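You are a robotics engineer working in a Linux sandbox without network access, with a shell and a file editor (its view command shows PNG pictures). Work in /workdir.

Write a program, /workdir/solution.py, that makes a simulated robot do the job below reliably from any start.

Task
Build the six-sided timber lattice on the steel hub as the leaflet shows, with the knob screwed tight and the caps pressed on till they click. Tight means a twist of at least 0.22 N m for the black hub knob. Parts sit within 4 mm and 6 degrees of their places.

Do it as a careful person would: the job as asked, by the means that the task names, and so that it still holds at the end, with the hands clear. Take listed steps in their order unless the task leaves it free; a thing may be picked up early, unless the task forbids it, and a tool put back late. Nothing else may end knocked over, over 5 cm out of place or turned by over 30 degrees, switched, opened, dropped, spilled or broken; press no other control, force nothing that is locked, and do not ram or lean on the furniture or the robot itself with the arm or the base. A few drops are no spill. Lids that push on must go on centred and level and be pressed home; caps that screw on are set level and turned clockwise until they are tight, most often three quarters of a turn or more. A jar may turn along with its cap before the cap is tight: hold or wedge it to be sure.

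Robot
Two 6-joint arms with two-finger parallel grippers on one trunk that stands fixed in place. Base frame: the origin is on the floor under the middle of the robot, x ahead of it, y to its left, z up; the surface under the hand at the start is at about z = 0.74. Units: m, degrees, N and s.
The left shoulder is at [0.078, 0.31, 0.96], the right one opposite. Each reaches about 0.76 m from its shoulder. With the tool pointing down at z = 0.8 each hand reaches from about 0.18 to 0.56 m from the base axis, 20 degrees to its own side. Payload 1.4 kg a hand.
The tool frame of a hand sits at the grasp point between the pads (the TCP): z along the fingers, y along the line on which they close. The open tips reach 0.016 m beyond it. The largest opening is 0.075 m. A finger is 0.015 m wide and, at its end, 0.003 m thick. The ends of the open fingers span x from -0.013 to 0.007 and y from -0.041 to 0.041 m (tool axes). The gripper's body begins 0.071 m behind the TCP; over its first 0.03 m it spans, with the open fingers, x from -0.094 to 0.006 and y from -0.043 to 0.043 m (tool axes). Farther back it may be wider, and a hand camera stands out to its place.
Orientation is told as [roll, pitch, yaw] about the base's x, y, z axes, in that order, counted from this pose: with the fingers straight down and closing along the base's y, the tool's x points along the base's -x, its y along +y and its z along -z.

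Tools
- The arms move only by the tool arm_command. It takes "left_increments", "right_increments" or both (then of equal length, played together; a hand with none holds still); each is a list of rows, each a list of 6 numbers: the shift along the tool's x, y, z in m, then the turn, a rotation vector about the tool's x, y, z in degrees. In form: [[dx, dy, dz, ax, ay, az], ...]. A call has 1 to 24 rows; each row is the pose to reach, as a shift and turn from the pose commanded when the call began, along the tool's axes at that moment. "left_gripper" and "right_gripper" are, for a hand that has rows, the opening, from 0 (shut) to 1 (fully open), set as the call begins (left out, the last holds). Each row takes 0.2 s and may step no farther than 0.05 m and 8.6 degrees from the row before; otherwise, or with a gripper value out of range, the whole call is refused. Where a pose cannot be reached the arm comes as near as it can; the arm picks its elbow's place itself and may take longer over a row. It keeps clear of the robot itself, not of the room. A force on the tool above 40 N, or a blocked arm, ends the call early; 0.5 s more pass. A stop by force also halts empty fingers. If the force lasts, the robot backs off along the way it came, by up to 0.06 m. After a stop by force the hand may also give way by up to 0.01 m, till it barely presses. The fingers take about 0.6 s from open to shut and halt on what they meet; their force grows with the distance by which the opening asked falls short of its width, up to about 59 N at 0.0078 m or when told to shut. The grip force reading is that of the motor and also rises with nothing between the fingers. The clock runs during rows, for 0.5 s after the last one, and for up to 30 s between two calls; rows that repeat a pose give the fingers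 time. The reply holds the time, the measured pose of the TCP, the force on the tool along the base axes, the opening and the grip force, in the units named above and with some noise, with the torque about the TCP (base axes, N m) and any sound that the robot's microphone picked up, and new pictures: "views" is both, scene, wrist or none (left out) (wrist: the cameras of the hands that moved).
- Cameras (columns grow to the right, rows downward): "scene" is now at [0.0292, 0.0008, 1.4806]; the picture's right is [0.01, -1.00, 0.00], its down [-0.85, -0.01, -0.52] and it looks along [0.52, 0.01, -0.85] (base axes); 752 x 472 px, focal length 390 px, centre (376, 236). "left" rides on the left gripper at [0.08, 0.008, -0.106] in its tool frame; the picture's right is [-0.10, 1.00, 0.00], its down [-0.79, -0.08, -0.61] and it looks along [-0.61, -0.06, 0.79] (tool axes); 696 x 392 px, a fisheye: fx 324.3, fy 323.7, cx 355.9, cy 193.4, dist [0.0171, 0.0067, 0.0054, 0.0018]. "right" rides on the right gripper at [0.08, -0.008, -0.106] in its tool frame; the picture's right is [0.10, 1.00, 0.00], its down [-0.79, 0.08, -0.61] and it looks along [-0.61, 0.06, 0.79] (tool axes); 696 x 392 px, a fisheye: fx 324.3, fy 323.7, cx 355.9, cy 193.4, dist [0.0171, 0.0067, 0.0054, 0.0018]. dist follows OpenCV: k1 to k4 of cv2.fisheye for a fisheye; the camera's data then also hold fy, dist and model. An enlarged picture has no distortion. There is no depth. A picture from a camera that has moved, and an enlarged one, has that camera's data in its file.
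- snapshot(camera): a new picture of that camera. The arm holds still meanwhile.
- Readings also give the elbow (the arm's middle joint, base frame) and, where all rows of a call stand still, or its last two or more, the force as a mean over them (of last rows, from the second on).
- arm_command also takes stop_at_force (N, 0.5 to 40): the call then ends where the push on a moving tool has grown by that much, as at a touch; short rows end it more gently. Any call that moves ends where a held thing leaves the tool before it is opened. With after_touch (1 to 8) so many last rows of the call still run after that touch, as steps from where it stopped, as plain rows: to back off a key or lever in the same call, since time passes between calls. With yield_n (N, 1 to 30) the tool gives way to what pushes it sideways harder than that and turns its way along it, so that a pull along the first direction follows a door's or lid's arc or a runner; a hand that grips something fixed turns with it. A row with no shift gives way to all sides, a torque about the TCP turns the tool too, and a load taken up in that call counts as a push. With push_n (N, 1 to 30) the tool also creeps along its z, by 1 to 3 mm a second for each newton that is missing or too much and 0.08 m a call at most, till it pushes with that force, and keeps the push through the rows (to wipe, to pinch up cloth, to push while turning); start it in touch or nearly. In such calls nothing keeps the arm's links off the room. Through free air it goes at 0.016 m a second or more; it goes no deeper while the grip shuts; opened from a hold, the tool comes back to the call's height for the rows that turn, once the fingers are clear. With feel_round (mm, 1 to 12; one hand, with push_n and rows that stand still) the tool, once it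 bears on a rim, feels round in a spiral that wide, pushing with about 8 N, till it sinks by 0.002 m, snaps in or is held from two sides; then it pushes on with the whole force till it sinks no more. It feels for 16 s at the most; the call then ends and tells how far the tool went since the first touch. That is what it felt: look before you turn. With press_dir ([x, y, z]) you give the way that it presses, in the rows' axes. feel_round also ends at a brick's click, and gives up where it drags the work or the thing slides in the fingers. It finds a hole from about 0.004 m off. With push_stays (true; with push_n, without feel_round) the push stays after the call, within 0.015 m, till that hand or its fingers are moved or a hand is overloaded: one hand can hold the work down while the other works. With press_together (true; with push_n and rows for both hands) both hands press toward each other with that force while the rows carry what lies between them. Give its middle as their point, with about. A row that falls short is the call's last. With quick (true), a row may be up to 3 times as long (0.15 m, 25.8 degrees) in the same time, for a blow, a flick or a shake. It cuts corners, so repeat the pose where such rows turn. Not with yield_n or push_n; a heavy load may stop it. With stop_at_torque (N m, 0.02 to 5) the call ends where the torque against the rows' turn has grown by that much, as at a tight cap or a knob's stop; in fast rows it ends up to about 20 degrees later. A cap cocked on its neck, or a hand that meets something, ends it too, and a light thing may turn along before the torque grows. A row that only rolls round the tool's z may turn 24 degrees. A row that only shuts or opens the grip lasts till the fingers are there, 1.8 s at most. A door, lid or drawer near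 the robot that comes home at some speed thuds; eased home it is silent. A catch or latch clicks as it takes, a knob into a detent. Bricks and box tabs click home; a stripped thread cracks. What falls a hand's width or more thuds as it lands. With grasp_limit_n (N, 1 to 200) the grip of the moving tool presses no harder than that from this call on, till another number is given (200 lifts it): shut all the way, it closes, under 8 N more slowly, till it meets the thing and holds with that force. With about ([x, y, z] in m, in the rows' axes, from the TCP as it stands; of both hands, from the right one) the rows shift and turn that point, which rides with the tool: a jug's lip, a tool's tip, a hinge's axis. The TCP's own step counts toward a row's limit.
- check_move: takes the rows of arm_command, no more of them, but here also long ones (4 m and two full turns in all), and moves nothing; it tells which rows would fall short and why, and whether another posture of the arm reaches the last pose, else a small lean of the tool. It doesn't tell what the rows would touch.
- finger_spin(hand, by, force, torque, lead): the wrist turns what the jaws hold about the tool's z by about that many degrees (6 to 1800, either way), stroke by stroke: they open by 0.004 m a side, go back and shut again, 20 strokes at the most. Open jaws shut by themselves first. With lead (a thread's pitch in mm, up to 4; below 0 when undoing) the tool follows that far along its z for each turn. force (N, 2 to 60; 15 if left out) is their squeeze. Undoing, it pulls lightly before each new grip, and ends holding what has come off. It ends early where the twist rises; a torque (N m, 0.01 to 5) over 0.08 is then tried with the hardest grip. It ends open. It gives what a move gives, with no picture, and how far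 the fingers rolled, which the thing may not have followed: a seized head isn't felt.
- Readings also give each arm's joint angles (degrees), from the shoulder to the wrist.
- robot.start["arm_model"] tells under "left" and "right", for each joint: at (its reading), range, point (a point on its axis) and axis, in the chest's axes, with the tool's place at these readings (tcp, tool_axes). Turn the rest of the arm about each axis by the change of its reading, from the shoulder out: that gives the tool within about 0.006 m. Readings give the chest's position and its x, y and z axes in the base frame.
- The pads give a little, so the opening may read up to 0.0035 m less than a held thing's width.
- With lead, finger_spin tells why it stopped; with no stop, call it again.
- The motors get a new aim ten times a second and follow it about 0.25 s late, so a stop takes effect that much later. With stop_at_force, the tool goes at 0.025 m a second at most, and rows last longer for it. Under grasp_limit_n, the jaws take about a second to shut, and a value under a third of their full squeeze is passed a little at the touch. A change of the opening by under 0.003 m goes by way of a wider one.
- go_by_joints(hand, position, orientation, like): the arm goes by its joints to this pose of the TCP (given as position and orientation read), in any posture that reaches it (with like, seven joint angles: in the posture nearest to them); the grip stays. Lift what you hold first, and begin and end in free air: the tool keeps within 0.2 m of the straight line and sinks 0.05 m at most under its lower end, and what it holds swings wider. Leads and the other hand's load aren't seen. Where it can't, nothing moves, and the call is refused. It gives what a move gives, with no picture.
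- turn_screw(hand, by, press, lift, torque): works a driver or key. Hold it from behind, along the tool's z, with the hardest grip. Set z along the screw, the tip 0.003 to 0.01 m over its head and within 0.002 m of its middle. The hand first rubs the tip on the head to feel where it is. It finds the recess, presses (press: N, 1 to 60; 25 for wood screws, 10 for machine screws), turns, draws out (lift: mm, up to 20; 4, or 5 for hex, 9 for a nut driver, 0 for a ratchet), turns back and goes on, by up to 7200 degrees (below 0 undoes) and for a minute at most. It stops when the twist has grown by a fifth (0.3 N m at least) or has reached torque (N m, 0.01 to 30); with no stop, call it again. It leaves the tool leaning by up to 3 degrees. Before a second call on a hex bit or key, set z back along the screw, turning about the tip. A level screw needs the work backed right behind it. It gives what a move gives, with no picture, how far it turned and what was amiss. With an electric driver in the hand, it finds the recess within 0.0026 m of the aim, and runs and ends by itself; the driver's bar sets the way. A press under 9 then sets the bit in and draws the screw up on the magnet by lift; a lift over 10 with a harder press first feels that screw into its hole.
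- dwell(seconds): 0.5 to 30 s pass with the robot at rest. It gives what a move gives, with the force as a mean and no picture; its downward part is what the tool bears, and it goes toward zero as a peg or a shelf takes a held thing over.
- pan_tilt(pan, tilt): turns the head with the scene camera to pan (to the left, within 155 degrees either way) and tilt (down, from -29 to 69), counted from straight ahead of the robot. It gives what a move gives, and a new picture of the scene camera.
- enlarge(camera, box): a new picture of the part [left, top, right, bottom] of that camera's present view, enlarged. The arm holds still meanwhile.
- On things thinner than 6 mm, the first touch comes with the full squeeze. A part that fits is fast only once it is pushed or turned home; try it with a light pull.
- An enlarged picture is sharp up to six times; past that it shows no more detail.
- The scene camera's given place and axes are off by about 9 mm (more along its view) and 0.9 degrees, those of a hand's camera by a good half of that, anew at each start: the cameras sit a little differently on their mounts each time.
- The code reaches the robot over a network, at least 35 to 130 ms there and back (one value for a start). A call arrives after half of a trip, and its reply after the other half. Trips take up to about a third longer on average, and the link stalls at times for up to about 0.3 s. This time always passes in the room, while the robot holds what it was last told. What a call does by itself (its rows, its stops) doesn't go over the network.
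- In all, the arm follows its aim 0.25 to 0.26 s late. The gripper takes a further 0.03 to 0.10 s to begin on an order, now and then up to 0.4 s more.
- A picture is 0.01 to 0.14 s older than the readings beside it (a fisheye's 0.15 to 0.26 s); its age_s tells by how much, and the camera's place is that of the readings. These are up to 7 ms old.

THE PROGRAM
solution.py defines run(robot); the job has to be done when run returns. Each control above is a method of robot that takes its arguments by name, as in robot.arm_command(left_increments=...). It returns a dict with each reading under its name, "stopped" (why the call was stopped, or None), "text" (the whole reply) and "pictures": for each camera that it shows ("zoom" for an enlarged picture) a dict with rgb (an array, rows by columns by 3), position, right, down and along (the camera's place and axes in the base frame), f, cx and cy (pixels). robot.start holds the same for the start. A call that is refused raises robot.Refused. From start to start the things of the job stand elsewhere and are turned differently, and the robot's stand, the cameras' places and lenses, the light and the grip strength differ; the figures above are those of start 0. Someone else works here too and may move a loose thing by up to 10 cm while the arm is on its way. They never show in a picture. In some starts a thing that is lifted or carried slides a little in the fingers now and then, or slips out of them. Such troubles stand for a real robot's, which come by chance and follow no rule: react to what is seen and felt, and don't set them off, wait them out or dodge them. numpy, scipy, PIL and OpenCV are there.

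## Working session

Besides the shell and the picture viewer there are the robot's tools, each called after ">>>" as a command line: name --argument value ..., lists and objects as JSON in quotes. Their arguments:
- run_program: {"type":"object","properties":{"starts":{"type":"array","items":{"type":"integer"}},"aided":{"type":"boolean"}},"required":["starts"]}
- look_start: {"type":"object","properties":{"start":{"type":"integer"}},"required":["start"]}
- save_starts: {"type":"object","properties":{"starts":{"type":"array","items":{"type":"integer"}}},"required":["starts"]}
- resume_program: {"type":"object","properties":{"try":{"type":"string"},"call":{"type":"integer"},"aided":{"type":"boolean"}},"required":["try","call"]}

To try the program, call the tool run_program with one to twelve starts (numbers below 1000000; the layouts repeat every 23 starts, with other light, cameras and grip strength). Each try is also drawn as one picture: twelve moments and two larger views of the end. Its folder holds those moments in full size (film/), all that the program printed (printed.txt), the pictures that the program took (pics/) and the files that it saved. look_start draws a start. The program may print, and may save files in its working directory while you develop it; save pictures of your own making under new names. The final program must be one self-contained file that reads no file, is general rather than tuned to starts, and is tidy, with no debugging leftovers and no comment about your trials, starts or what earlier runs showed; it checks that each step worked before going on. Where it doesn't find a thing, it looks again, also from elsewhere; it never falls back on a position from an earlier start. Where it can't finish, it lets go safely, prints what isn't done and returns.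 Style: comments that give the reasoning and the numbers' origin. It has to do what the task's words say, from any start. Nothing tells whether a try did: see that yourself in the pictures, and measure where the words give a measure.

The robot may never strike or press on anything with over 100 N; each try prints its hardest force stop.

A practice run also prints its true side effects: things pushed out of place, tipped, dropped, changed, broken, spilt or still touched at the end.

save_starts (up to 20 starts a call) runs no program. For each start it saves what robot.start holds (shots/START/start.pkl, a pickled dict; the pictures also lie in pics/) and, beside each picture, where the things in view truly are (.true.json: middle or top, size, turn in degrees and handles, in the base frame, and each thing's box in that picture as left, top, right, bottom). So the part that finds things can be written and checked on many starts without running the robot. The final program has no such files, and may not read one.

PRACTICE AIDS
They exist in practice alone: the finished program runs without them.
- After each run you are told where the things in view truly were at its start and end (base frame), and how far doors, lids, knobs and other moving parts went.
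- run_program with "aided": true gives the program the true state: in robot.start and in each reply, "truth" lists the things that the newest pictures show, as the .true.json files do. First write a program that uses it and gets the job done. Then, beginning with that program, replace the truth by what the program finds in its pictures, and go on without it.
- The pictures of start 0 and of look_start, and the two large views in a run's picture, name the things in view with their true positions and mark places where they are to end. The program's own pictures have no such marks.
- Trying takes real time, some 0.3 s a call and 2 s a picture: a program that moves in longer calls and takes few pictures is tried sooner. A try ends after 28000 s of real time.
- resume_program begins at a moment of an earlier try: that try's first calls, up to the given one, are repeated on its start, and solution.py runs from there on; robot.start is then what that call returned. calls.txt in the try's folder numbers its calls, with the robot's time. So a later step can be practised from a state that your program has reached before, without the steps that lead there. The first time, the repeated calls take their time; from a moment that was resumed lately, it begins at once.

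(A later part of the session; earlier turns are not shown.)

```bash
cd /workdir; cat src/b20* src/b30*
```

```text
# ----------------------------------------------------------------------------
# Handling a part
# ----------------------------------------------------------------------------

# How far above its place a part comes to rest by itself.
PROUD = {SPOKE: 0.0, LATH: 0.0, KNOB: 7.5 * MM, CAP: 2 * MM}
PITCH = 1.25 * MM   # of the stud, an M8
TIGHT = 0.3         # N m: the task's 0.22, and a third more for the error of the reading
IDLE_TWIST = 0.05   # N m that the wrist reads while it turns freely
HOLD_DOWN = 30      # N; under it the hub takes over 0.4 N m before it slips on the bench


class Fitter(Workshop):
    """Takes parts, sets them down, and mounts them."""

    def other(self, arm):
        return self.arms[1 - self.arms.index(arm)]

    def approach(self, move):
        """Look at the part from above, once more from just over its grasp, and go down round it."""
        arm, part = move.arm, move.part
        self.park(self.other(arm))
        opening = move.width + 2 * PLAY if move.width else 0
        view = self.viewpoint(arm, part.pose @ move.grasp, 0.07, [part])
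        for first in (True, False):
            good = self.see(arm, arm.travel(view, self.room(), opening, wait=3, views="wrist"))
            if part not in good and (first or self.sight.lacks(part)):
                if part not in self.lattice():
                    self.lose(part)
                raise Setback(f"a {part.kind.name} isn't where it was")
            view = shift(z=0.03) @ part.pose @ move.grasp
        tool = part.pose @ move.grasp
        if not self.possible(arm, tool, opening, [part]):
            raise Setback(f"there is no room beside a {part.kind.name}")
        arm.go(view, tool)
        if arm.settle(tool, 1.5 * MM, 2) > 4 * MM:
            raise Setback(f"the fingers don't get down beside a {part.kind.name}")

    def possible(self, arm, tool, opening, ignore):
        """Whether the arm reaches this pose, and the hand has room there to within what the pictures tell."""
        return arm.reach(tool[None])[1][0] > -2 * DEG and self.room().hand_gaps(arm, tool[None], opening, ignore)[0] > -2 * MM

    def clasp(self, move):
        """Shut the fingers on the part."""
        arm, part = move.arm, move.part
        arm.grip(0)
        if not -6 * MM < arm.opening - move.width < 4 * MM:
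            if part not in self.lattice():
                self.lose(part)
            raise Setback(f"the fingers have missed a {part.kind.name}")
        part.hand_over(arm)
        arm.held = part

    def take(self, move):
        arm, part = move.arm, move.part
        self.approach(move)
        # From the lattice, a part has to come clear of the pins.
        lift = 0.03 + 0.012 * (part.pose[2, 3] > TABLE + 0.02)
        self.clasp(move)
        # The pads centre the part and square it; along them, it stays where it was.
        local = inverse(move.grasp)
        axes = np.kron(np.eye(2), abs(local[:3, :3].T))
        part.loosen(axes @ spread(np.array([0.5, 2, 0.5]), np.array([2, 1, 2])))
        part.assume(local, axes @ spread(np.array([5, 0.5, 5]), np.array([1, 5, 2])))
        arm.load = part.kind.mass
        arm.go(shift(z=lift) @ arm.pose, wait=0)

    def tool_for(self, arm, place):
        return place @ inverse(arm.held.local)

    def let_go(self, arm, parent):
        arm.load = 0.0
        arm.relax()
        part, arm.held = arm.held, None
        part.hand_over(parent)
        arm.grip(arm.opening + 2 * PLAY + 2 * MM)
        return part

    def put(self, move):
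        """Set the held part down on the bench."""
        arm, part, place = move.arm, move.part, move.place @ move.turn
        self.see(arm, arm.travel(arm.raised(place @ move.grasp, 0.04), self.room(), wait=3, views="wrist"))
        # If it has swung in the fingers, it lands as nearly level as the hand can bring it.
        for share in np.linspace(0, 1, 5):
            tool = between(self.tool_for(arm, place), place @ move.grasp, share)
            tool = shift(z=TABLE - apply(tool @ part.local, np.vstack(part.kind.shape.corners))[:, 2].min()) @ tool
            if self.possible(arm, tool, arm.opening + 2 * PLAY, [part]):
                break
        arm.go(shift(z=0.015) @ tool, shift(z=-1.5 * MM) @ tool, step=8 * MM, free=False)
        self.let_go(arm, None)
        x, y, _ = part.pose[:3, 3]
        part.put(flat(x, y, heading(part.pose), TABLE), None, sliding(3, 3))
        arm.go(shift(z=0.03) @ arm.pose, wait=0)

    def rake(self, move):
        arm, part = move.arm, move.part
        self.approach(move)
        pull = (move.place[:3, 3] - part.pose[:3, 3]) * (1, 1, 0)
        self.lose(part)
        arm.go(shift(*pull) @ arm.pose, step=8 * MM, free=False)
        back = shift(*(-0.01 * unit(pull))) @ arm.pose
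        arm.go(back, shift(z=0.04) @ back, wait=0)

    def bearers(self, seat):
        """The parts whose pins a seat is on."""
        if seat.kind in (SPOKE, KNOB):
            return [self.hub]
        spokes = [other.part for other in self.seats if other.kind is SPOKE]
        return [spokes[(seat.number + k) % 6] for k in range(1 + (seat.kind is LATH))]

    def seat_pose(self, move):
        """Where the part has to go. Laths and caps follow the pins as these truly stand."""
        seat = move.seat
        place = self.hub.pose @ seat.local
        if seat.kind in (LATH, CAP):
            pins = np.array([apply(spoke.pose, (SPOKE_PIN, 0, PIN_TOP)) for spoke in self.bearers(seat)])
            x, y, _ = pins[-1] - pins[0]
            place = flat(*pins.mean(0)[:2], np.arctan2(y, x) if seat.kind is LATH else heading(place), place[2, 3])
        return place @ move.turn

    def holes(self, move):
        """Where the part's holes are, counted from where they belong."""
        holes = HOLES[move.part.kind]
        return apply(inverse(self.seat_pose(move)) @ move.part.pose, holes) - holes

    def line_up(self, move):
        """Bring the held part to 3 mm above where it starts onto its pins; tell the tool's pose on the seat."""
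        arm, part, seat = move.arm, move.part, move.seat
        above = shift(z=seat.travel + 3 * MM)
        view = self.viewpoint(arm, self.tool_for(arm, self.seat_pose(move)), 0.07, self.bearers(seat))
        good = self.see(arm, arm.travel(view, self.room(), wait=3, views="wrist"))
        if part not in good:
            raise Setback(f"the {part.kind.name} isn't seen in the fingers")
        if not any(other in good for other in self.lattice()):
            raise Setback("the lattice isn't where it was")
        tool = self.tool_for(arm, self.seat_pose(move))
        if not self.possible(arm, tool, arm.opening, [part]):
            raise Setback(f"the {part.kind.name} can't be mounted as it lies in the fingers")
        arm.travel(shift(z=0.015) @ above @ tool, self.room(), wait=0)
        self.see(arm, arm.go(above @ tool, wait=3, views="wrist"))
        tool = self.tool_for(arm, self.seat_pose(move))
        arm.settle(above @ tool, 0.8 * MM)
        return tool

    def clicked(self, move):
        return move.part.kind is CAP and "snap" in self.heard

    def slide_on(self, move):
        """Lower the held part down its pins as far as it goes, and press a cap on till it clicks."""
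        arm, kind, rest = move.arm, move.part.kind, PROUD[move.part.kind]
        for _ in range(3):
            tool = shift(z=rest) @ self.line_up(move)
            arm.go(tool, step=4 * MM, wait=0, free=False)
            for force, stir in ((4, 0), (5, 6 * MM), (10, 6 * MM)):
                arm.press(tool, force, stir)
                if self.holes(move)[:, 2].max() < rest + 2 * MM:
                    break
            # The part may have given way in the fingers instead; only a picture tells.
            self.see(arm, arm.relax(views="wrist"))
            down = self.holes(move)[:, 2].max() < rest + 2.5 * MM
            # A cap takes 4 to 10 N; from 25 N it slides in the fingers.
            for force in (7, 11, 15, 19) if down and kind is CAP else ():
                if not self.clicked(move):
                    arm.press(self.tool_for(arm, self.seat_pose(move)), force)
            if self.clicked(move) or down and kind is not CAP:
                return
            arm.go(shift(z=move.seat.travel + 0.01) @ tool, wait=0)
        raise Setback(f"a {kind.name} doesn't go onto its pin")

    def release(self, move):
        """Let the part go on its seat, and look whether it sits there."""
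        arm, seat, tool = move.arm, move.seat, move.arm.pose
        part = self.let_go(arm, self.hub)
        self.hub.loosen(sliding(1, 1), level=True)
        for spoke in self.lattice() if seat.kind is not SPOKE else ():
            if spoke.kind is SPOKE:
                spoke.loosen(sliding(0, 0.5), about=SPOKE_HOLE * X)
        place, rest = inverse(self.hub.pose) @ self.seat_pose(move), 0.0
        if seat.kind is KNOB:
            place, rest = flat(0, 0, heading(part.local), part.local[2, 3]), PROUD[KNOB]
        part.put(place, self.hub, spread(np.array([1.5, 1.5, 4]), 2))
        seat.part, part.seat = part, seat
        arm.go(shift(z=0.03) @ arm.pose, wait=0)
        for height in (0.07, 0.11):
            good = self.see(arm, arm.travel(self.viewpoint(arm, tool, height, [part]), self.room(), wait=3, views="wrist"))
            off = self.holes(move) - rest * UP
            if part in good and norm(off[:, :2]).max() < 3.5 * MM and off[:, 2].max() < 3 * MM:
                return
        if part in good or self.sight.lacks(part):
            self.lose(part)
            part.known = part in good
            raise Setback(f"a {part.kind.name} doesn't sit on its pin")

    def mount(self, move):
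        self.heard = ""
        self.slide_on(move)
        if move.part.kind is KNOB:   # a first stroke makes the thread take
            move.part.seat = move.seat
            self.turn_knob(move)
        self.release(move)

    def stroke(self, move, yaw, height):
        """How far the hand can turn the knob clockwise from that place on the stud."""
        angles = np.arange(41) * 5 * DEG
        tools = self.hub.pose @ flat(0, 0, yaw - angles, height) @ move.grasp
        free = (move.arm.reach(tools)[1] > 8 * DEG) & (self.room().hand_gaps(move.arm, tools, 60 * MM, [move.part]) > 0)
        return angles[max(np.argmin(np.r_[free, False]) - 1, 0)]

    def turn_knob(self, move):
        """One stroke, leaning on the knob so that the hub can't turn along; tell the twist at its end."""
        arm, place = move.arm, inverse(self.hub.pose) @ move.part.pose
        yaw, height = heading(place), place[2, 3]
        stroke = self.stroke(move, yaw, height)

        def tool(angle):
            return self.hub.pose @ flat(0, 0, yaw - angle, height) @ move.grasp

        def turn_through(angles, push):
            arm.play(arm.leading([arm.reading_for(tool(angle)) for angle in angles], push))

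        # Pictures tell the height to 1 mm; well above the spokes, the knob spins freely.
        if height - PITCH * stroke / (2 * np.pi) > SPOKE_HEIGHT + 1.3 * MM:
            arm.press(tool(0), HOLD_DOWN / 3)
            turn_through(np.linspace(0, stroke, 2 + int(stroke / (7 * DEG)))[1:], HOLD_DOWN / 3)
            return 0.0
        arm.press(tool(0), HOLD_DOWN)
        angle, twists = 0.0, [0.0] * 3
        # Once the flange bears, the twist grows by 0.012 N m a degree; if it doesn't get there in
        # 30 degrees, the hub is turning along. A reading is off by 0.03 N m, so three count together.
        while angle < stroke and np.mean(twists[-3:]) < TIGHT and np.sum(np.array(twists) > 0.15) < 15:
            step = (2 if max(twists[-2:]) > 0.1 or len(twists) < 5 else 8) * DEG
            turn_through([angle + step / 2, angle + step], HOLD_DOWN)
            angle += step
            twists.append(arm.torque[2] - IDLE_TWIST)
        return np.mean(twists[-3:])

    def regrip_knob(self, move):
        """Let the knob go, turn back, and take it where the longest stroke begins."""
        arm = move.arm
        knob = self.let_go(arm, self.hub)
        height = knob.local[2, 3]
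        yaw = max(heading(knob.local) + np.arange(6) * 60 * DEG, key=lambda yaw: self.stroke(move, yaw, height))
        start = self.hub.pose @ flat(0, 0, yaw, height)
        # Of the two ways round, only the one that the wrist's joint goes is open.
        about = arm.joints[5] - arm.reach((start @ move.grasp)[None])[0][0, 5]
        back = about + wrap(yaw - heading(knob.local) - about)
        angles = np.linspace(back, 0, 2 + int(abs(back) / (7.5 * DEG)))
        knob.put(flat(0, 0, yaw, height), self.hub, spread(np.array([0.3, 0.3, 1.5]), np.array([1, 1, 3])))
        self.hub.loosen(sliding(0.5, 1), level=True)
        self.see(arm, arm.follow([arm.reading_for(start @ spin(-angle) @ move.grasp) for angle in angles], wait=3, views="wrist"))
        arm.settle(self.hub.pose @ flat(0, 0, heading(knob.local), knob.local[2, 3]) @ move.grasp, 1.5 * MM, 2)
        self.clasp(move)

    def knob_move(self, knob):
        """The hand and the grasp that give the longest strokes."""
        moves = [Move(0, arm, knob, GRASPS[KNOB], 0, turned, turned, seat=knob.seat) for arm in self.arms for turned in range(6)]
        return max(moves, key=lambda move: self.stroke(move, heading(knob.local), knob.local[2, 3]))

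    def screw(self, move):
        """Turn the knob till it is tight. The thread is six turns long, and a stroke up to half a turn."""
        self.approach(move)
        self.clasp(move)
        for _ in range(40):
            if self.turn_knob(move) >= TIGHT:
                self.tight = True
                self.let_go(move.arm, self.hub)
                self.hub.loosen(sliding(1, 2), level=True)
                for part in self.lattice()[1:-1]:
                    part.loosen(sliding(0, 1), about=SPOKE_HOLE * X)
                self.see(move.arm, move.arm.go(move.arm.raised(move.arm.pose, 0.07), wait=3, views="wrist"))
                return
            self.regrip_knob(move)
        raise Setback("the knob doesn't get tight")


# ----------------------------------------------------------------------------
# The job
# ----------------------------------------------------------------------------

class Job(Fitter):
    """Goes through the leaflet's steps. Each move is planned from what is known then, so after
    a setback it is enough to empty the hands and look round."""

    def __init__(self, robot):
        super().__init__(robot)
        self.site, self.founded = None, False   # where the hub belongs, and whether it is there
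        self.move = None                        # the move under way
        self.surveyed = None                    # the leaflet's step for which all was last checked

    def due(self):
        """The leaflet's step that is to be done, or None after the last."""
        return min((seat.step for seat in self.seats if not seat.part or seat.kind is KNOB and not self.tight), default=None)

    def planner(self):
        if self.site is None:
            self.site = Planner(self.arms, self.bench, self.parts, self.seats).choose_site()
            self.founded = norm(self.site[:2, 3] - self.hub.pose[:2, 3]) < 1e-6
        if self.founded:
            self.site = self.hub.pose
        return Planner(self.arms, self.bench, self.parts, self.seats, self.site)

    def look_round(self):
        self.survey()
        for arm in self.arms:
            if not arm.calibrated:
                self.calibrate(arm)
                self.park(arm)
        self.search()
        if not self.hub.known:
            raise Setback("the hub isn't found")
        if len(self.lattice()) == 1 and self.site is not None and norm(self.hub.pose[:2, 3] - self.site[:2, 3]) > 0.02:
            self.site = None
        self.surveyed = self.due()

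    def step(self):
        """Make the next move."""
        knob = next(seat.part for seat in self.seats if seat.kind is KNOB)
        self.move = move = self.knob_move(knob) if knob and not self.tight else self.planner().next_move()
        if move is None:
            raise Setback(f"no part for step {self.due()} can be taken")
        if move.part is knob:
            self.screw(move)
        elif not move.width:
            self.rake(move)
            self.surveyed = None
        else:
            self.take(move)
            (self.mount if move.seat else self.put)(move)
            self.founded |= move.part is self.hub
        self.move = None

    def recover(self):
        """After a move that failed, get the hand empty and away from the parts."""
        move = self.move
        arm, part = move.arm, move.part
        part.snags.append((arm, move.grasp))
        move.setbacks += 1
        arm.relax(opening=0 if arm.held else None)
        if arm.held and arm.opening < 3 * MM:
            arm.held, arm.load = None, 0.0
            self.lose(part)
        if not arm.held:
            arm.grip(max(arm.opening + PLAY, move.width + 2 * PLAY))
            arm.go(arm.raised(arm.pose, 0.04), wait=0)
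        elif part.seat or move.seat and self.clicked(move):
            self.release(move)
        else:
            away = self.planner().put_away(move) if move.setbacks < 3 else None
            if away:
                arm.go(arm.raised(arm.pose, np.clip(TABLE + PIN_TOP + 0.01 - part.pose[2, 3], 0.01, 0.045)), wait=0)
                self.put(away)
            else:
                self.set_down(arm)
        self.move = None

    def set_down(self, arm):
        """Lower what the hand holds onto whatever lies below, and let it go."""
        lowest = apply(arm.held.pose, arm.held.kind.shape.points)[:, 2].min()
        with contextlib.suppress(Setback):
            arm.go(shift(z=TABLE - lowest) @ arm.pose, step=4 * MM, stop_at_force=8)
        self.lose(self.let_go(arm, None))
        arm.go(arm.raised(arm.pose, 0.04), wait=0)

    def build(self):
        """Go on till the lattice is whole, or till eight setbacks or 15 moves have brought no progress."""
        progress = setbacks = moves = 0
        while setbacks < 8 and moves < 15:
            try:
                if self.move:
                    self.recover()
                if self.surveyed is None or self.surveyed != self.due():
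                    self.look_round()
                if not self.due():
                    return
                moves += 1
                self.step()
            except Setback as setback:
                print(f"Setback: {setback}.")
                self.surveyed = None
                setbacks += 1
            if len(self.lattice()) + self.tight > progress:
                progress, setbacks, moves = len(self.lattice()) + self.tight, 0, 0

    def leave(self):
        """Empty the hands and take them away, whatever has happened."""
        for _ in range(4):
            with contextlib.suppress(Setback):
                if self.move:
                    self.recover()
                for arm in self.arms:
                    self.park(arm)
                return

    def faults(self):
        """What isn't as the task asks."""
        faults = [] if self.tight else ["the knob isn't tight"]
        for seat in self.seats:
            if not seat.part:
                faults.append(f"a {seat.kind.name} of step {seat.step} isn't mounted")
            elif norm(seat.part.local[:3, 3] - seat.local[:3, 3]) > 4 * MM:
                faults.append(f"a {seat.kind.name} seems to be over 4 mm off its place")
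        return faults


def run(robot):
    job = Job(robot)
    try:
        job.build()
    finally:
        job.leave()
    print("Not done: " + "; ".join(job.faults()) + "." if job.faults() else "The lattice is built.")
```

```bash
cd /workdir; cat dev/harness.py; cat dev/ev.py; cat dev/rp.py; cat dev/st.py; cat dev/ed.py; ls runs | tail -20
```

```text
# ---- development harness
import pickle,time,sys,os,traceback,io
np.set_printoptions(precision=1,suppress=True,linewidth=200,floatmode='fixed')
class _P(pickle.Pickler):
    def persistent_id(s,o):
        if isinstance(o,Kind): return ('kind',(list(KINDS)+FINGERS).index(o))
        if isinstance(o,type) and o.__name__ in globals() and globals()[o.__name__] is o and o.__module__ in('<run_path>','__main__','lib','builtins_') : return ('cls',o.__name__)
        if o is _G.get('robot'): return ('robot',0)
        if getattr(o,'__name__','')=='call' and hasattr(o,'__self__'): return ('call',0)
        if isinstance(o,Sight): return ('none',0)
class _U(pickle.Unpickler):
    def persistent_load(s,p):
        return {'kind':lambda:(list(KINDS)+FINGERS)[p[1]],'cls':lambda:globals()[p[1]],'robot':lambda:_G.get('robot'),'call':lambda:None,'none':lambda:None}[p[0]]()
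_G={'robot':object(),'n':0,'pics':0,'err':[]}
def dump(job,name):
    p=job.bench.picture;keep=p.colour,p.hues,p.tones;p.colour=p.hues=p.tones=None
    def red(o): return (object.__new__,(type(o),),o.__dict__)
    class PP(_P):
        def reducer_override(s,o):
            if not isinstance(o,type) and globals().get(type(o).__name__) is type(o) and hasattr(o,'__dict__'): return (np.ndarray.__new__.__self__ and __import__('copyreg')._reconstructor,(type(o),object,None),o.__dict__)
            return NotImplemented
    with open(name,'wb') as f: PP(f).dump(job)
    p.colour,p.hues,p.tones=keep
def load(name):
    job=_U(open(name,'rb')).load()
    for a in job.arms: a.call=job.call
    return job
LOG=open('log.txt','w') if os.path.basename(os.getcwd())!='dev' else sys.stdout
def say(*a): print('[%d]'%_G['n'],*a,file=LOG,flush=True)
def mmdeg(T): return step_of(T)/spread(1,1)
_call=Workshop.call
def call(self,name,**kw):
    r=_call(self,name,**kw);_G['n']+=1;_G['t']=r.get('time',_G.get('t'))
    if 'truth' in r: _G['truth']=r['truth']
    ex=[l for l in r['text'].split('\n') if not l.startswith(('time','left_','right_','chest','head pan')) and 'joints allow' not in l]
    if _G.get('v') and name!='enlarge':
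        for h in ('left','right'):
            if h+'_increments' in kw or kw.get('hand')==h: say('    .',h[0],len(kw.get(h+'_increments',[])),'op %.1f ff %.0f'%(r[h+'_opening']*1e3,r[h+'_finger_force']),'F',r[h+'_wrist_force'],'M',r[h+'_torque'],'pos',np.array(r[h+'_position'])*1e3,'t',r['time'])
    if _G.get('tw') is not None and name=='arm_command': _G['tw'].append(r[_G['twh']+'_torque'][2])
    if ex and name!='enlarge': say('  >',name,' | '.join(ex)[:400])
    return r
Workshop.call=call
_follow=Arm.follow
def follow(self,readings,wait=2,free=True,**kw):
    q0=self.linkage.angles(self.reading);r=_follow(self,readings,wait,free,**kw)
    _G['err'].append((self.name,free,wait,len(readings),self.load,q0,self.linkage.angles(readings[-1]),self.linkage.angles(self.reading),(self.reading-readings[-1])[:3,3],self.linkage.angles(readings[max(-3,-len(readings))])))
    return r
Arm.follow=follow
def shot(job,sight,good,tag):
    im=np.ascontiguousarray(sight.picture.colour[...,::-1]).astype(np.uint8);im=(255*(im/255.)**.7).astype(np.uint8)
    for t,o in sight.outlines(list(sight.visible(job.known())),job.belief.x).items():
        for p in o.pixel[::2]: cv2.circle(im,tuple(int(a) for a in np.round(p*16)),10,(0,255,0) if t in good else (0,0,255),-1,cv2.LINE_AA,4)
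    cv2.putText(im,'%d %s'%(_G['n'],tag),(5,20),0,.6,(0,255,255),2);cv2.imwrite('s%04d.jpg'%_G['n'],im)
_see=Workshop.see
def see(self,arm,reply=None,*a,**kw):
    h=arm.held;l0=h.local if h else None;T0=arm.pose;hub0=self.hub.pose;t0=time.process_time()
    good=_see(self,arm,reply,*a,**kw);shot(self,self.sight,good,arm.name)
    rel=lambda T,H:inverse(H)@T
    say('  see',' '.join('%s%d'%(t.kind.name[0].upper() if t is h else t.kind.name[0],o.quality*100) for t,o in good.items()),'| arm',(arm.pose-T0)[:3,3]*1e3,'hub',(self.hub.pose-hub0)[:2,3]*1e3,*(('held',mmdeg(inverse(l0)@h.local)) if h else ()),'%.1fs'%(time.process_time()-t0))
    return good
Workshop.see=see
def hook(cls,name,before=None,after=None):
    old=getattr(cls,name)
    def new(self,*a,**k):
        if before: before(self,*a,**k)
        r=old(self,*a,**k)
        if after: after(self,r,*a,**k)
        return r
    setattr(cls,name,new)
def tell(self,move,what=''):
    p=move.part
    say('MOVE',what,p.kind.name,self.parts.index(p),move.arm.name,'seat %d'%move.seat.number if move.seat else 'to %s'%(move.place[:2,3]*1e3),'from',p.pose[:3,3]*1e3,'lean %.0f'%(lean_of(p.pose)/DEG),'tilt %.0f'%(np.arccos(np.clip(-(p.pose@move.grasp)[2,2],-1,1))/DEG),'at',move.grasp[:3,3]*1e3,'w %.0f cost %.1f t %s'%(move.width*1e3,move.cost,_G['t']))
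def off(self,tag,move): say(' ',tag,'off',mmdeg(inverse(self.seat_pose(move))@move.part.pose),'F',move.arm.force,'op %.1f'%(move.arm.opening*1e3))
hook(Fitter,'approach',tell)
hook(Fitter,'line_up',None,lambda s,r,m:off(s,'lined',m))
hook(Fitter,'slide_on',None,lambda s,r,m:off(s,'slid',m))
hook(Fitter,'release',None,lambda s,r,m:off(s,'after',m))
hook(Arm,'press',None,lambda s,r,tool,force,stir=0:say('  press',force,stir,'dz %.1f'%((s.pose-tool)[2,3]*1e3),'F',s.force))
hook(Fitter,'turn_knob',lambda s,m:_G.update(tw=[],twh=m.arm.name,tk=(inverse(s.hub.pose)@m.part.pose)),
     lambda s,r,m:(say('  knob z %.1f stroke %.0f twist %.2f'%(_G['tk'][2,3]*1e3,s.stroke(m,heading(_G['tk']),_G['tk'][2,3])/DEG,r),np.round(np.array(_G['tw'])*100).astype(int),'F',m.arm.force,'hub',mmdeg(s.hub.pose)[[0,1,5]]),_G.update(tw=None)))
def skews(s): return np.array([wrap(heading(q.part.local)-heading(q.local))/DEG for q in s.seats if q.kind is SPOKE and q.part])
hook(Job,'look_round',None,lambda s,r:say('ROUND step',s.due(),'missing',[(s.parts.index(p),p.kind.name) for p in s.missing()],'hub',mmdeg(s.hub.pose)[[0,1,5]],'skews',skews(s)))
hook(Job,'step',lambda s:dump(s,'state_%d.pkl'%_G['n']))
hook(Job,'recover',lambda s:(dump(s,'state_%d.pkl'%_G['n']),say('RECOVER',s.move.part.kind.name,'held',bool(s.move.arm.held),'op %.1f'%(s.move.arm.opening*1e3),'at',s.move.part.pose[:3,3]*1e3)))
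hook(Workshop,'lose',lambda s,p:say('  lose',p.kind.name,s.parts.index(p),p.pose[:3,3]*1e3))
hook(Sight,'identify',None,lambda s,r,p,place:_G['n']>14 and say('  identify',p.kind.name,r,place[:2,3]*1e3,*((mmdeg(p.pose),) if r else ())))
_si=Setback.__init__
Setback.__init__=lambda s,*a:(_si(s,*a),say('SETBACK',*a))[0]
def begin(robot,state=None):
    _G['robot']=robot
    if not state: return Job(robot)
    job=load(state);_G['n']=int(state.split('_')[-1][:-4])
    robot.start.setdefault('pictures',{}).update(pickle.load(open('/workdir/shots/0/start.pkl','rb'))['pictures']);_G['t']=0
    return job
class Halt(Exception): pass
def whole(job):
    try:
        try: job.build()
        finally: dump(job,'state_%d.pkl'%_G['n']);job.leave()
    except Halt: pass
    except Exception: say(traceback.format_exc());print(traceback.format_exc()[-600:])
    import resource
    print('calls',_G['n'],'t',_G.get('t'),'cpu %.0f'%time.process_time(),'MB',resource.getrusage(0).ru_maxrss//1024,'seated',len(job.lattice())-1,'skews',skews(job),job.faults()[:3])
    for q in job.seats:
        if q.part: say('END',q.kind.name,q.number,mmdeg(inverse(q.local)@q.part.local),q.part.pose[:3,3]*1e3)
import sys,re
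# ev.py run [from [to]] : compact events
f=sys.argv[1];a=int(sys.argv[2]) if len(sys.argv)>2 else 0;b=int(sys.argv[3]) if len(sys.argv)>3 else 1e9;full=len(sys.argv)>4
last=None
for l in open(f'/workdir/runs/{f}/log.txt'):
    m=re.match(r'\[(\d+)\]',l)
    if not m or not a<=int(m[1])<=b: continue
    l=re.sub(r'(\d)\.\d\b',r'\1',l.rstrip()) if re.search('MOVE|lose|identify|RECOVER',l) else l.rstrip()
    l=re.sub(r' +',' ',l).replace('[ ','[')
    if 'out of reach' in l:
        if last!='o': print(l[:6],'out of reach',l[l.find('(row'):][:90])
        last='o';continue
    if 'END' in l or 'stops so far' in l and 'stopped' not in l and 'heard' not in l: continue
    if not full and re.search(r' see | press | off \[| knob z|heard: snap|> arm_command .*stopped',l): continue
    last=None;print(re.sub(r' t \d+$| at \[.*?\] w',' w',l)[:150])
import sys
_a=sys.argv;__name__='rp'
exec(open('fake.py').read().split('def main')[0])
import st;st.dump=lambda *a:None
_f=Arm.follow
def follow(s,readings,*a,**k):
    j,room=s.linkage.solve(np.array(readings));i=room.argmin()
    print('   follow',s.name,len(readings),'end',readings[-1][:3,3]*1e3,np.round(j[-1]/DEG).astype(int),'minroom %.0f at %d'%(room[i]/DEG,i),np.round(j[i]/DEG).astype(int) if room[i]<5*DEG else '')
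    return _f(s,readings,*a,**k)
Arm.follow=follow
_G['t']=0
def rp(run,n):
    import re
    fs=sorted(int(re.findall(r'state_(\d+)',f)[0]) for f in glob.glob(f'../runs/{run}/state_*.pkl'));n=max(k for k in fs if k<=n)
    job=load(f'../runs/{run}/state_{n}.pkl');_G['n']=n;job.robot=Fake(job,0)
    print('state',n,[(a.name,np.round(a.joints/DEG).astype(int)) for a in job.arms]);return job
from lib import *
__name__='lib'
for _f in sorted(glob.glob('/workdir/src/b*.py'))+['/workdir/dev/harness.py']: exec(compile(open(_f).read(),_f,'exec'))
import lib
lib.__dict__.update({k:v for k,v in globals().items() if k not in lib.__dict__ and not k.startswith('__')})
class FakeRobot: start=start(0)
_G['robot']=FakeRobot()
def sub(f,a,b):
    f='/workdir/'+f;s=open(f).read();assert s.count(a)==1,(f,a[:60],s.count(a));open(f,'w').write(s.replace(a,b))
def cut(f,a,b,new):
    f='/workdir/'+f;s=open(f).read();assert s.count(a)==1,(f,a,s.count(a));i=s.index(a);j=s.index(b,i+1) if b else len(s);open(f,'w').write(s[:i]+new+s[j:])
014_start2
015_start2
016_start2
017_start2
018_start2
019_start0
020_start0
021_start2
022_start0
022_start1
022_start10
022_start11
022_start2
022_start3
022_start4
022_start5
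022_start6
022_start7
022_start8
022_start9
```

```bash
cd /workdir; grep -h -o "hand out of reach.*" runs/022_start*/log.txt | sed 's/row [0-9]*/row N/g; s/[0-9.]* m /X m /g' | cut -c1-260 | sort | uniq -c | sort -rn | head -30
```

```text
     95 hand out of reach, approached as far as the arm can: row N (row N: joint 6 at its end (1 is at the shoulder); short by X m and 5.0 degrees)
     79 hand out of reach, approached as far as the arm can: row N (row N: joint 6 at its end (1 is at the shoulder); short by X m and 7.0 degrees)
     41 hand out of reach, approached as far as the arm can: row N (row N: joint 6 at its end (1 is at the shoulder); short by X m and 3.0 degrees)
     39 hand out of reach, approached as far as the arm can: row N (row N: joint 6 at its end (1 is at the shoulder); short by X m and 4.0 degrees)
     32 hand out of reach, approached as far as the arm can: row N (row N: joint 6 at its end (1 is at the shoulder); short by X m and 6.0 degrees)
     30 hand out of reach, approached as far as the arm can: row N (row N: the arm would meet the robot's body; short by X m and 2.0 degrees)
     26 hand out of reach, approached as far as the arm can: row N (row N: the arm would meet the robot's body; short by X m and 1.0 degrees) | stops so far: 1, the hardest at 40 N
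     23 hand out of reach, approached as far as the arm can: row N (row N: joint 6 at its end (1 is at the shoulder); short by X m and 2.0 degrees)
     19 hand out of reach, approached as far as the arm can: row N (row N: the arm would meet the robot's body; short by X m and 1.0 degrees)
     17 hand out of reach, approached as far as the arm can: row N (row N: joint 6 at its end (1 is at the shoulder); short by X m and 8.0 degrees)
     16 hand out of reach, approached as far as the arm can: row N (row N: the arm would meet the robot's body; short by X m and 2.0 degrees) | stops so far: 1, the hardest at 40 N
     16 hand out of reach, approached as far as the arm can: row N (row N: joint 6 at its end (1 is at the shoulder); short by X m and 1.0 degrees)
     11 hand out of reach, approached as far as the arm can: row N (row N: the arm would meet the robot's body; short by X m and 7.0 degrees)
     11 hand out of reach, approached as far as the arm can: row N (row N: joint 4 at its end (1 is at the shoulder); short by X m and 2.0 degrees)
      8 hand out of reach, approached as far as the arm can: row N (row N: joint 4 at its end (1 is at the shoulder); short by X m and 4.0 degrees)
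      7 hand out of reach, approached as far as the arm can: row N (row N: the arm would meet the robot's body; short by X m and 0.0 degrees)
      7 hand out of reach, approached as far as the arm can: row N (row N: joint 6 at its end (1 is at the shoulder); short by X m and 5.0 degrees) | stops so far: 1, the hardest at 40 N
      7 hand out of reach, approached as far as the arm can: row N (row N: joint 4 at its end (1 is at the shoulder); short by X m and 1.0 degrees)
      6 hand out of reach, approached as far as the arm can: row N (row N: the arm would meet the robot's body; short by X m and 7.0 degrees) | stops so far: 1, the hardest at 40 N
      6 hand out of reach, approached as far as the arm can: row N (row N: joint 6 at its end (1 is at the shoulder); short by X m and 7.0 degrees) | stops so far: 1, the hardest at 40 N
      6 hand out of reach, approached as far as the arm can: row N (row N: joint 4 at its end (1 is at the shoulder); short by X m and 6.0 degrees)
      5 hand out of reach, approached as far as the arm can: row N (row N: the arm would meet the robot's body; short by X m and 8.0 degrees) | stops so far: 1, the hardest at 40 N
      5 hand out of reach, approached as far as the arm can: row N (row N: joint 6 at its end (1 is at the shoulder); short by X m and 9.0 degrees)
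      5 hand out of reach, approached as far as the arm can: row N (row N: joint 6 at its end (1 is at the shoulder); short by X m and 4.0 degrees) | stops so far: 1, the hardest at 40 N
      4 hand out of reach, approached as far as the arm can: row N (row N: the arm would meet the robot's body; short by X m and 6.0 degrees)
      4 hand out of reach, approached as far as the arm can: row N (row N: the arm would meet the robot's body; short by X m and 4.0 degrees)
      4 hand out of reach, approached as far as the arm can: row N (row N: the arm can't take that pose from this posture; short by X m and 4.0 degrees)
      4 hand out of reach, approached as far as the arm can: row N (row N: joint 6 at its end (1 is at the shoulder); short by X m and 3.0 degrees) | stops so far: 1, the hardest at 40 N
      4 hand out of reach, approached as far as the arm can: row N (row N: joint 4 at its end (1 is at the shoulder); short by X m and 0.0 degrees)
      3 hand out of reach, approached as far as the arm can: row N (row N: the arm would meet the robot's body; short by X m and 3.0 degrees)
```

```bash
cd /workdir; for s in 0 1 9 10 2; do echo "=== $s"; python3 dev/ev.py 022_start$s | awk '/MOVE/{m=$0} /out of reach|SETBACK/{if(m)print m; m=""; print}' | cut -c1-140 | head -42; done
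```

```text
=== 0
[143] MOVE spoke 2 left seat 4 from [595 424 740] lean 0 tilt 36 w 22 cost 3 w
[163] SETBACK no part for step 2 can be taken
[167] SETBACK no part for step 2 can be taken
[169] SETBACK no part for step 2 can be taken
[171] SETBACK no part for step 2 can be taken
[173] SETBACK no part for step 2 can be taken
[175] SETBACK no part for step 2 can be taken
[177] SETBACK no part for step 2 can be taken
[179] SETBACK no part for step 2 can be taken
=== 1
[228] MOVE knob 7 left seat 0 from [372 -20 773] lean 1 tilt 1 w 41 cost 0 w
[241]  out of reach (row 5: joint 6 at its end (1 is at the shoulder); short by 0.001 m and 3.0 degrees)
[265] SETBACK the fingers have missed a knob
[269]  out of reach (row 20: the arm would meet the robot's body; short by 0.025 m and 1.0 degrees)
[273]  out of reach (row 2: joint 6 at its end (1 is at the shoulder); short by 0.021 m and 1.0 degrees)
[288] MOVE knob 7 right seat 0 from [373 -22 774] lean 0 tilt 0 w 41 cost 0 w
[289]  out of reach (row 1: joint 6 at its end (1 is at the shoulder); short by 0.036 m and 2.0 degrees)
[441]  out of reach (row 2: the arm would meet the robot's body; short by 0.004 m and 0.0 degrees)
[449] MOVE lath 8 right seat 4 from [306 -247 740] lean 0 tilt 0 w 24 cost 0 w
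[450]  out of reach (row 1: the arm would meet the robot's body; short by 0.044 m and 2.0 degrees)
[468] MOVE lath 10 right seat 2 from [298 -447 740] lean 0 tilt 0 w 24 cost 0 w
[469]  out of reach (row 1: the arm would meet the robot's body; short by 0.044 m and 2.0 degrees)
[487] MOVE lath 13 right seat 0 from [638 -247 740] lean 0 tilt 24 w 24 cost 1 w
[488]  out of reach (row 1: the arm would meet the robot's body; short by 0.044 m and 2.0 degrees)
[524] MOVE lath 9 right seat 3 from [487 -390 740] lean 0 tilt 0 w 24 cost 0 w
[525]  out of reach (row 1: the arm would meet the robot's body; short by 0.044 m and 2.0 degrees)
[543] MOVE lath 12 right seat 1 from [560 -165 740] lean 0 tilt 12 w 24 cost 0 w
[544]  out of reach (row 1: the arm would meet the robot's body; short by 0.043 m and 2.0 degrees)
[579] SETBACK a lath doesn't go onto its pin
[587]  out of reach (row 1: the arm would meet the robot's body; short by 0.045 m and 2.0 degrees)
[600] MOVE lath 12 right seat 1 from [353 -258 740] lean 0 tilt 0 w 24 cost 0 w
[601]  out of reach (row 1: the arm would meet the robot's body; short by 0.044 m and 2.0 degrees)
[620] MOVE lath 11 right seat 5 from [579 -324 740] lean 0 tilt 24 w 24 cost 1 w
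[621]  out of reach (row 1: the arm would meet the robot's body; short by 0.045 m and 2.0 degrees)
[656] MOVE cap 15 left seat 1 from [217 498 740] lean 0 tilt 0 w 19 cost 1 w
[658]  out of reach (row 1: the arm would meet the robot's body; short by 0.044 m and 2.0 degrees)
[667] SETBACK the fingers don't get down beside a cap
[668]  out of reach (row 2: joint 6 at its end (1 is at the shoulder); short by 0.008 m and 2.0 degrees)
[754] MOVE cap 16 left seat 2 from [224 351 740] lean 0 tilt 22 w 19 cost 2 w
[774] SETBACK a cap doesn't sit on its pin
=== 9
[250] MOVE knob 7 right to [376 -607] from [502 -648 740] lean 0 tilt 24 w 41 cost 2 w
[252] SETBACK a knob isn't where it was
[259] MOVE knob 7 right to [376 -607] from [572 -683 740] lean 0 tilt 36 w 41 cost 5 w
[260] SETBACK a knob isn't where it was
[526] MOVE lath 13 right seat 1 from [384 -438 740] lean 0 tilt 0 w 24 cost 0 w
[532] SETBACK the right hand has no clear way
[542] MOVE lath 13 right seat 1 from [365 -460 740] lean 0 tilt 12 w 24 cost 1 w
[547] SETBACK the right hand has no clear way
[584] MOVE lath 10 right seat 1 from [598 -214 740] lean 0 tilt 24 w 24 cost 1 w
[593] SETBACK the lath isn't seen in the fingers
=== 10
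[108] MOVE spoke 6 left seat 4 from [487 309 740] lean 0 tilt 0 w 22 cost 0 w
[115] SETBACK the left arm was stopped: stopped in row 1 (left hand): the held thing left the tool; the commanded pose is now the measured o
[263] MOVE knob 7 right seat 0 from [545 -403 740] lean 0 tilt 0 w 41 cost 2 w
[269] SETBACK the fingers don't get down beside a knob
[299] MOVE knob 7 left seat 0 from [372 -59 776] lean 4 tilt 4 w 41 cost 0 w
[314]  out of reach (row 4: joint 6 at its end (1 is at the shoulder); short by 0.001 m and 3.0 degrees)
[340] SETBACK the fingers have missed a knob
[343]  out of reach (row 2: the arm can't take that pose from this posture; short by 0.003 m and 4.0 degrees)
[607] MOVE lath 12 left seat 3 from [319 558 740] lean 0 tilt 0 w 24 cost 0 w
[612] SETBACK the fingers don't get down beside a lath
[618] MOVE lath 9 right seat 5 from [467 -280 740] lean 0 tilt 0 w 24 cost 0 w
[626] SETBACK the lath isn't seen in the fingers
[747] MOVE cap 15 left seat 3 from [390 431 740] lean 0 tilt 0 w 19 cost 1 w
[766]  out of reach (row 9: joint 4 at its end (1 is at the shoulder); short by 0.012 m and 0.0 degrees)
[767] MOVE cap 18 right seat 0 from [363 161 740] lean 0 tilt 24 w 19 cost 2 w
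[768]  out of reach (row 1: joint 4 at its end (1 is at the shoulder); short by 0.031 m and 0.0 degrees)
[775] SETBACK the fingers don't get down beside a cap
[779]  out of reach (row 4: the arm would meet the other arm; short by 0.023 m and 4.0 degrees)
[786]  out of reach (row 6: joint 4 at its end (1 is at the shoulder); short by 0.03 m and 6.0 degrees)
[795] MOVE cap 18 left seat 1 from [363 161 740] lean 0 tilt 12 w 19 cost 1 w
[797] SETBACK a cap isn't where it was
[798]  out of reach (row 5: the arm would meet the robot's body; short by 0.018 m and 3.0 degrees)
[807]  out of reach (row 3: the arm would meet the robot's body; short by 0.006 m and 1.0 degrees)
[810] MOVE lath 13 right seat 0 from [532 -71 740] lean 0 tilt 24 w 24 cost 1 w
[811]  out of reach (row 10: the arm would meet the other arm; short by 0.021 m and 3.0 degrees)
[813] SETBACK a lath isn't where it was
[817]  out of reach (row 2: the arm would meet the robot's body; short by 0.004 m and 1.0 degrees)
[824] SETBACK the lattice isn't seen
[825] SETBACK the left arm was stopped: stopped in row 3 (left hand): the force on the tool passed its limit at 49 N (the readings are from 
[829] SETBACK the lattice isn't seen
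[832] SETBACK the lattice isn't seen
[835] SETBACK the lattice isn't seen
=== 2
[273] MOVE knob 7 left seat 0 from [369 0 775] lean 0 tilt 0 w 41 cost 0 w
[286]  out of reach (row 4: joint 6 at its end (1 is at the shoulder); short by 0.001 m and 7.0 degrees)
[313] SETBACK the fingers have missed a knob
[317]  out of reach (row 18: the arm would meet the robot's body; short by 0.021 m and 1.0 degrees)
[320] MOVE knob 7 right seat 0 from [369 -0 774] lean 2 tilt 2 w 41 cost 0 w
[321]  out of reach (row 1: joint 6 at its end (1 is at the shoulder); short by 0.042 m and 4.0 degrees)
[476] MOVE lath 12 right seat 4 from [424 -353 740] lean 0 tilt 0 w 24 cost 0 w
[477]  out of reach (row 1: joint 6 at its end (1 is at the shoulder); short by 0.04 m and 3.0 degrees)
[497] MOVE lath 11 right seat 0 from [561 -391 740] lean 0 tilt 24 w 24 cost 1 w
[498]  out of reach (row 1: joint 6 at its end (1 is at the shoulder); short by 0.022 m and 2.0 degrees)
[519] MOVE lath 9 right seat 2 from [301 -521 740] lean 0 tilt 24 w 24 cost 1 w
[520]  out of reach (row 1: joint 6 at its end (1 is at the shoulder); short by 0.041 m and 4.0 degrees)
[545] MOVE lath 10 right seat 1 from [532 -257 740] lean 0 tilt 0 w 24 cost 0 w
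[546]  out of reach (row 1: joint 6 at its end (1 is at the shoulder); short by 0.012 m and 1.0 degrees)
[578] MOVE lath 13 right seat 3 from [474 -533 740] lean 0 tilt 0 w 24 cost 0 w
[579]  out of reach (row 1: joint 6 at its end (1 is at the shoulder); short by 0.041 m and 4.0 degrees)
[599] MOVE lath 8 right seat 5 from [268 -306 740] lean 0 tilt 12 w 24 cost 1 w
[600]  out of reach (row 2: joint 6 at its end (1 is at the shoulder); short by 0.044 m and 4.0 degrees)
[627] MOVE cap 15 left seat 1 from [335 212 740] lean 0 tilt 0 w 19 cost 1 w
[628]  out of reach (row 1: the arm would meet the robot's body; short by 0.043 m and 3.0 degrees)
[638] SETBACK the fingers don't get down beside a cap
[639]  out of reach (row 1: the arm would meet the robot's body; short by 0.007 m and 3.0 degrees)
[641] SETBACK the left arm was stopped: stopped in row 1 (left hand): the arm was blocked (arm near the robot's body); the commanded pose is
[644]  out of reach (row 1: the arm would meet the robot's body; short by 0.009 m and 1.0 degrees) | stops so 
[646] SETBACK the left arm was stopped: stopped in row 1 (left hand): the arm was blocked (arm near the robot's body); the commanded pose is
[710] MOVE cap 16 left seat 1 from [232 169 740] lean 0 tilt 22 w 19 cost 2 w
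[731] SETBACK a cap doesn't sit on its pin
[777] MOVE cap 15 left seat 2 from [337 213 740] lean 0 tilt 22 w 19 cost 2 w
[797] SETBACK a cap doesn't sit on its pin
[804] MOVE cap 15 right seat 2 from [223 21 797] lean 1 tilt 22 w 19 cost 3 w
[811] SETBACK the lattice isn't where it was
[814] SETBACK the right arm was stopped: stopped in row 12 (right hand): the held thing left the tool; the commanded pose is now the measure
[834] SETBACK no part for step 6 can be taken
[840] MOVE cap 18 right seat 4 from [251 3 740] lean 0 tilt 0 w 19 cost 1 w
[844] SETBACK a cap isn't where it was
[854] MOVE cap 18 left seat 2 from [252 3 740] lean 0 tilt 12 w 19 cost 2 w
[862] SETBACK the cap isn't seen in the fingers
[873] MOVE cap 18 right seat 4 from [249 3 740] lean 0 tilt 24 w 19 cost 3 w
[875] SETBACK a cap isn't where it was
[885] MOVE cap 18 left seat 2 from [251 5 740] lean 0 tilt 12 w 19 cost 3 w
[887] SETBACK a cap isn't where it was
```

```bash
cd /workdir; ls runs/022_start1 | grep -v "^s0\|^state" ; sed -n 436,446p runs/022_start1/calls.txt | cut -c1-300; python3 dev/ev.py 022_start1 436 452 1; grep -n "^\[441\]\|^\[450\]" runs/022_start1/log.txt | cut -c1-600
```

```text
calls.txt
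film
film.png
log.txt
pics
printed.txt
solution.py
436 1032.6 s arm_command
437 1033.8 s arm_command
438 1035.0 s pan_tilt
439 1035.1 s enlarge
440 1036.1 s enlarge
441 1037.4 s arm_command
442 1038.9 s arm_command
443 1040.5 s arm_command
444 1042.2 s arm_command
445 1043.8 s arm_command
446 1049.4 s arm_command
[440] identify cap True [322 580] [322 580 740 0 0 0]
[441]  out of reach (row 2: the arm would meet the robot's body; short by 0.004 m and 0.0 degrees)
[441] see c62 c71 c77 | arm [-1.6 2.5 0.5] hub [0.1 0.0] 0.5s
[442]  out of reach (row 1: the arm would meet the robot's body; short by 0.016 m and 2.0 degrees)
[442] see c72 c82 c77 | arm [-0.3 0.1 -0.1] hub [0.0 0.0] 0.6s
[443]  out of reach (row 1: the arm would meet the robot's body; short by 0.028 m and 7.0 degrees)
[444] see c69 c76 c84 | arm [0.1 0.0 -0.1] hub [0.0 -0.0] 0.7s
[445]  out of reach (row 1: the arm would meet the robot's body; short by 0.03 m and 7.0 degrees)
[447] see s92 k67 s84 l84 l79 l88 l87 | arm [0.2 0.8 0.0] hub [-0.2 -0.0] 0.9s
[448]  out of reach (row 1: the arm would meet the robot's body; short by 0.042 m and 2.0 degrees)
[449] see l80 l87 l89 l76 | arm [-0.7 0.2 -0.2] hub [-0.0 -0.0] 0.5s
[449] ROUND step 4 missing [(17, 'cap')] hub [374.0 -22.3 38.5] skews [1.6 1.1 0.8 0.4 0.1 1.0]
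[449] MOVE lath 8 right seat 4 from [306 -247 740] lean 0 tilt 0 w 24 cost 0 w
[450]  out of reach (row 1: the arm would meet the robot's body; short by 0.044 m and 2.0 degrees)
[451] see s93 s97 k57 s98 l72 l85 l78 | arm [-0.1 0.0 -0.0] hub [0.2 0.1] 0.9s
[452] see s91 s84 s96 l78 l87 l99 | arm [0.1 -1.0 -0.1] hub [-0.1 0.1] 0.9s
198:[441]   > arm_command left hand out of reach, approached as far as the arm can: row 2 (row 2: the arm would meet the robot's body; short by 0.004 m and 0.0 degrees)
199:[441]   see c62 c71 c77 | arm [-1.6  2.5  0.5] hub [0.1 0.0] 0.5s
210:[450]   > arm_command left hand out of reach, approached as far as the arm can: row 1 (row 1: the arm would meet the robot's body; short by 0.044 m and 2.0 degrees)
```

```bash
cd /workdir; python3 dev/ev.py 022_start10 745 800 1 | cut -c1-170
```

```text
[747] see c73 l83 l97 s78 s84 l97 s81 | arm [0.0 0.2 0.1] hub [-0.0 -0.5] 0.9s
[747] after off [-0.8 -0.2 0.3 0.3 -0.6 0.0] F [-0.8 0.8 0.2] op 31.7
[747] MOVE cap 15 left seat 3 from [390 431 740] lean 0 tilt 0 w 19 cost 1 w
[749] see c74 c93 | arm [0.0 -0.0 -0.5] hub [0.0 0.0] 0.3s
[750] see c67 | arm [-0.2 -0.1 -0.4] hub [-0.0 0.0] 0.3s
[754] see C74 l83 l83 s65 c61 k81 s91 s97 h86 c89 | arm [0.2 0.4 0.2] hub [-0.1 -0.0] held [0.3 -0.5 -0.4 -0.2 0.6 0.0] 1.6s
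[756] see C68 l79 l89 s66 c79 s97 k89 l57 s76 c79 | arm [0.1 -0.2 0.4] hub [0.0 0.1] held [0.1 0.1 -0.2 0.2 0.1 -0.0] 1.4s
[758] lined off [-0.2 0.4 10.6 -0.1 -0.1 0.1] F [-0.4 -0.4 0.0] op 17.4
[760] press 4 0 dz -2.0 F [-1.2 2.7 1.9]
[761] see C69 l80 l94 s70 c76 s94 k88 l62 s74 c67 | arm [-0.3 -0.5 0.0] hub [0.2 0.1] held [0.2 0.0 -0.1 0.0 -0.2 -0.0] 1.5s
[762] > arm_command heard: snap
[762] press 7 0 dz -1.5 F [-1.7 1.8 4.5]
[762] slid off [-0.3 0.6 -1.5 -0.1 0.2 -0.1] F [-1.7 1.8 4.5] op 17.4
[766]  out of reach (row 9: joint 4 at its end (1 is at the shoulder); short by 0.012 m and 0.0 degrees)
[767] see c67 l55 l80 c70 c75 s62 k80 s93 c76 | arm [-0.5 -0.1 -0.3] hub [0.7 -0.0] 1.2s
[767] after off [0.1 0.8 0.7 0.0 -2.3 -0.0] F [0.3 -1.8 1.4] op 31.3
[767] MOVE cap 18 right seat 0 from [363 161 740] lean 0 tilt 24 w 19 cost 2 w
[768]  out of reach (row 1: joint 4 at its end (1 is at the shoulder); short by 0.031 m and 0.0 degrees)
[771] see l92 c80 s65 l97 c81 c78 | arm [0.7 -0.7 -0.1] hub [-0.1 0.3] 0.6s
[772]  out of reach (row 5: the arm would meet the other arm; short by 0.024 m and 2.0 degrees)
[772] see l93 c82 s77 l99 c80 c85 | arm [0.5 0.2 -0.0] hub [-0.1 -0.0] 0.7s
[773]  out of reach (row 8: the arm would meet the other arm; short by 0.006 m and 1.0 degrees)
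[775] SETBACK the fingers don't get down beside a cap
[775] RECOVER cap held False op 30 at [363 161 740]
[779]  out of reach (row 4: the arm would meet the other arm; short by 0.023 m and 4.0 degrees)
[784] lose cap 17 [660 454 740]
[786]  out of reach (row 6: joint 4 at its end (1 is at the shoulder); short by 0.03 m and 6.0 degrees)
[787] see c66 c68 s69 s83 k75 h83 c85 | arm [1.2 1.2 0.1] hub [-0.2 -0.2] 1.4s
[789]  out of reach (row 2: joint 4 at its end (1 is at the shoulder); short by 0.043 m and 7.0 degrees)
[790] see c63 l52 l87 c83 s85 k78 s74 s93 c81 | arm [-0.2 0.3 0.2] hub [0.0 -0.0] 1.3s
[791]  out of reach (row 3: joint 4 at its end (1 is at the shoulder); short by 0.033 m and 6.0 degrees)
[791] see c68 l55 c79 s58 s94 l65 k72 h78 | arm [1.1 1.0 0.1] hub [-0.2 -0.1] 1.5s
[792]  out of reach (row 1: joint 4 at its end (1 is at the shoulder); short by 0.02 m and 3.0 degrees)
[795] see l92 s65 l77 s81 l93 c68 | arm [0.3 0.8 0.2] hub [-0.1 -0.1] 0.7s
[795] identify cap True [659 449] [660 452 740 0 0 0]
[795] ROUND step 6 missing [] hub [372.5 -60.5 -21.7] skews [1.7 1.8 1.9 1.9 1.7 1.8]
[795] MOVE cap 18 left seat 1 from [363 161 740] lean 0 tilt 12 w 19 cost 1 w
[797] see c69 l84 l94 s58 k88 c76 s89 s84 c72 | arm [0.0 0.3 -0.2] hub [0.0 -0.0] 1.0s
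[797] lose cap 18 [363 161 740]
[797] SETBACK a cap isn't where it was
[797] RECOVER cap held False op 30 at [363 161 740]
[798]  out of reach (row 5: the arm would meet the robot's body; short by 0.018 m and 3.0 degrees)
```

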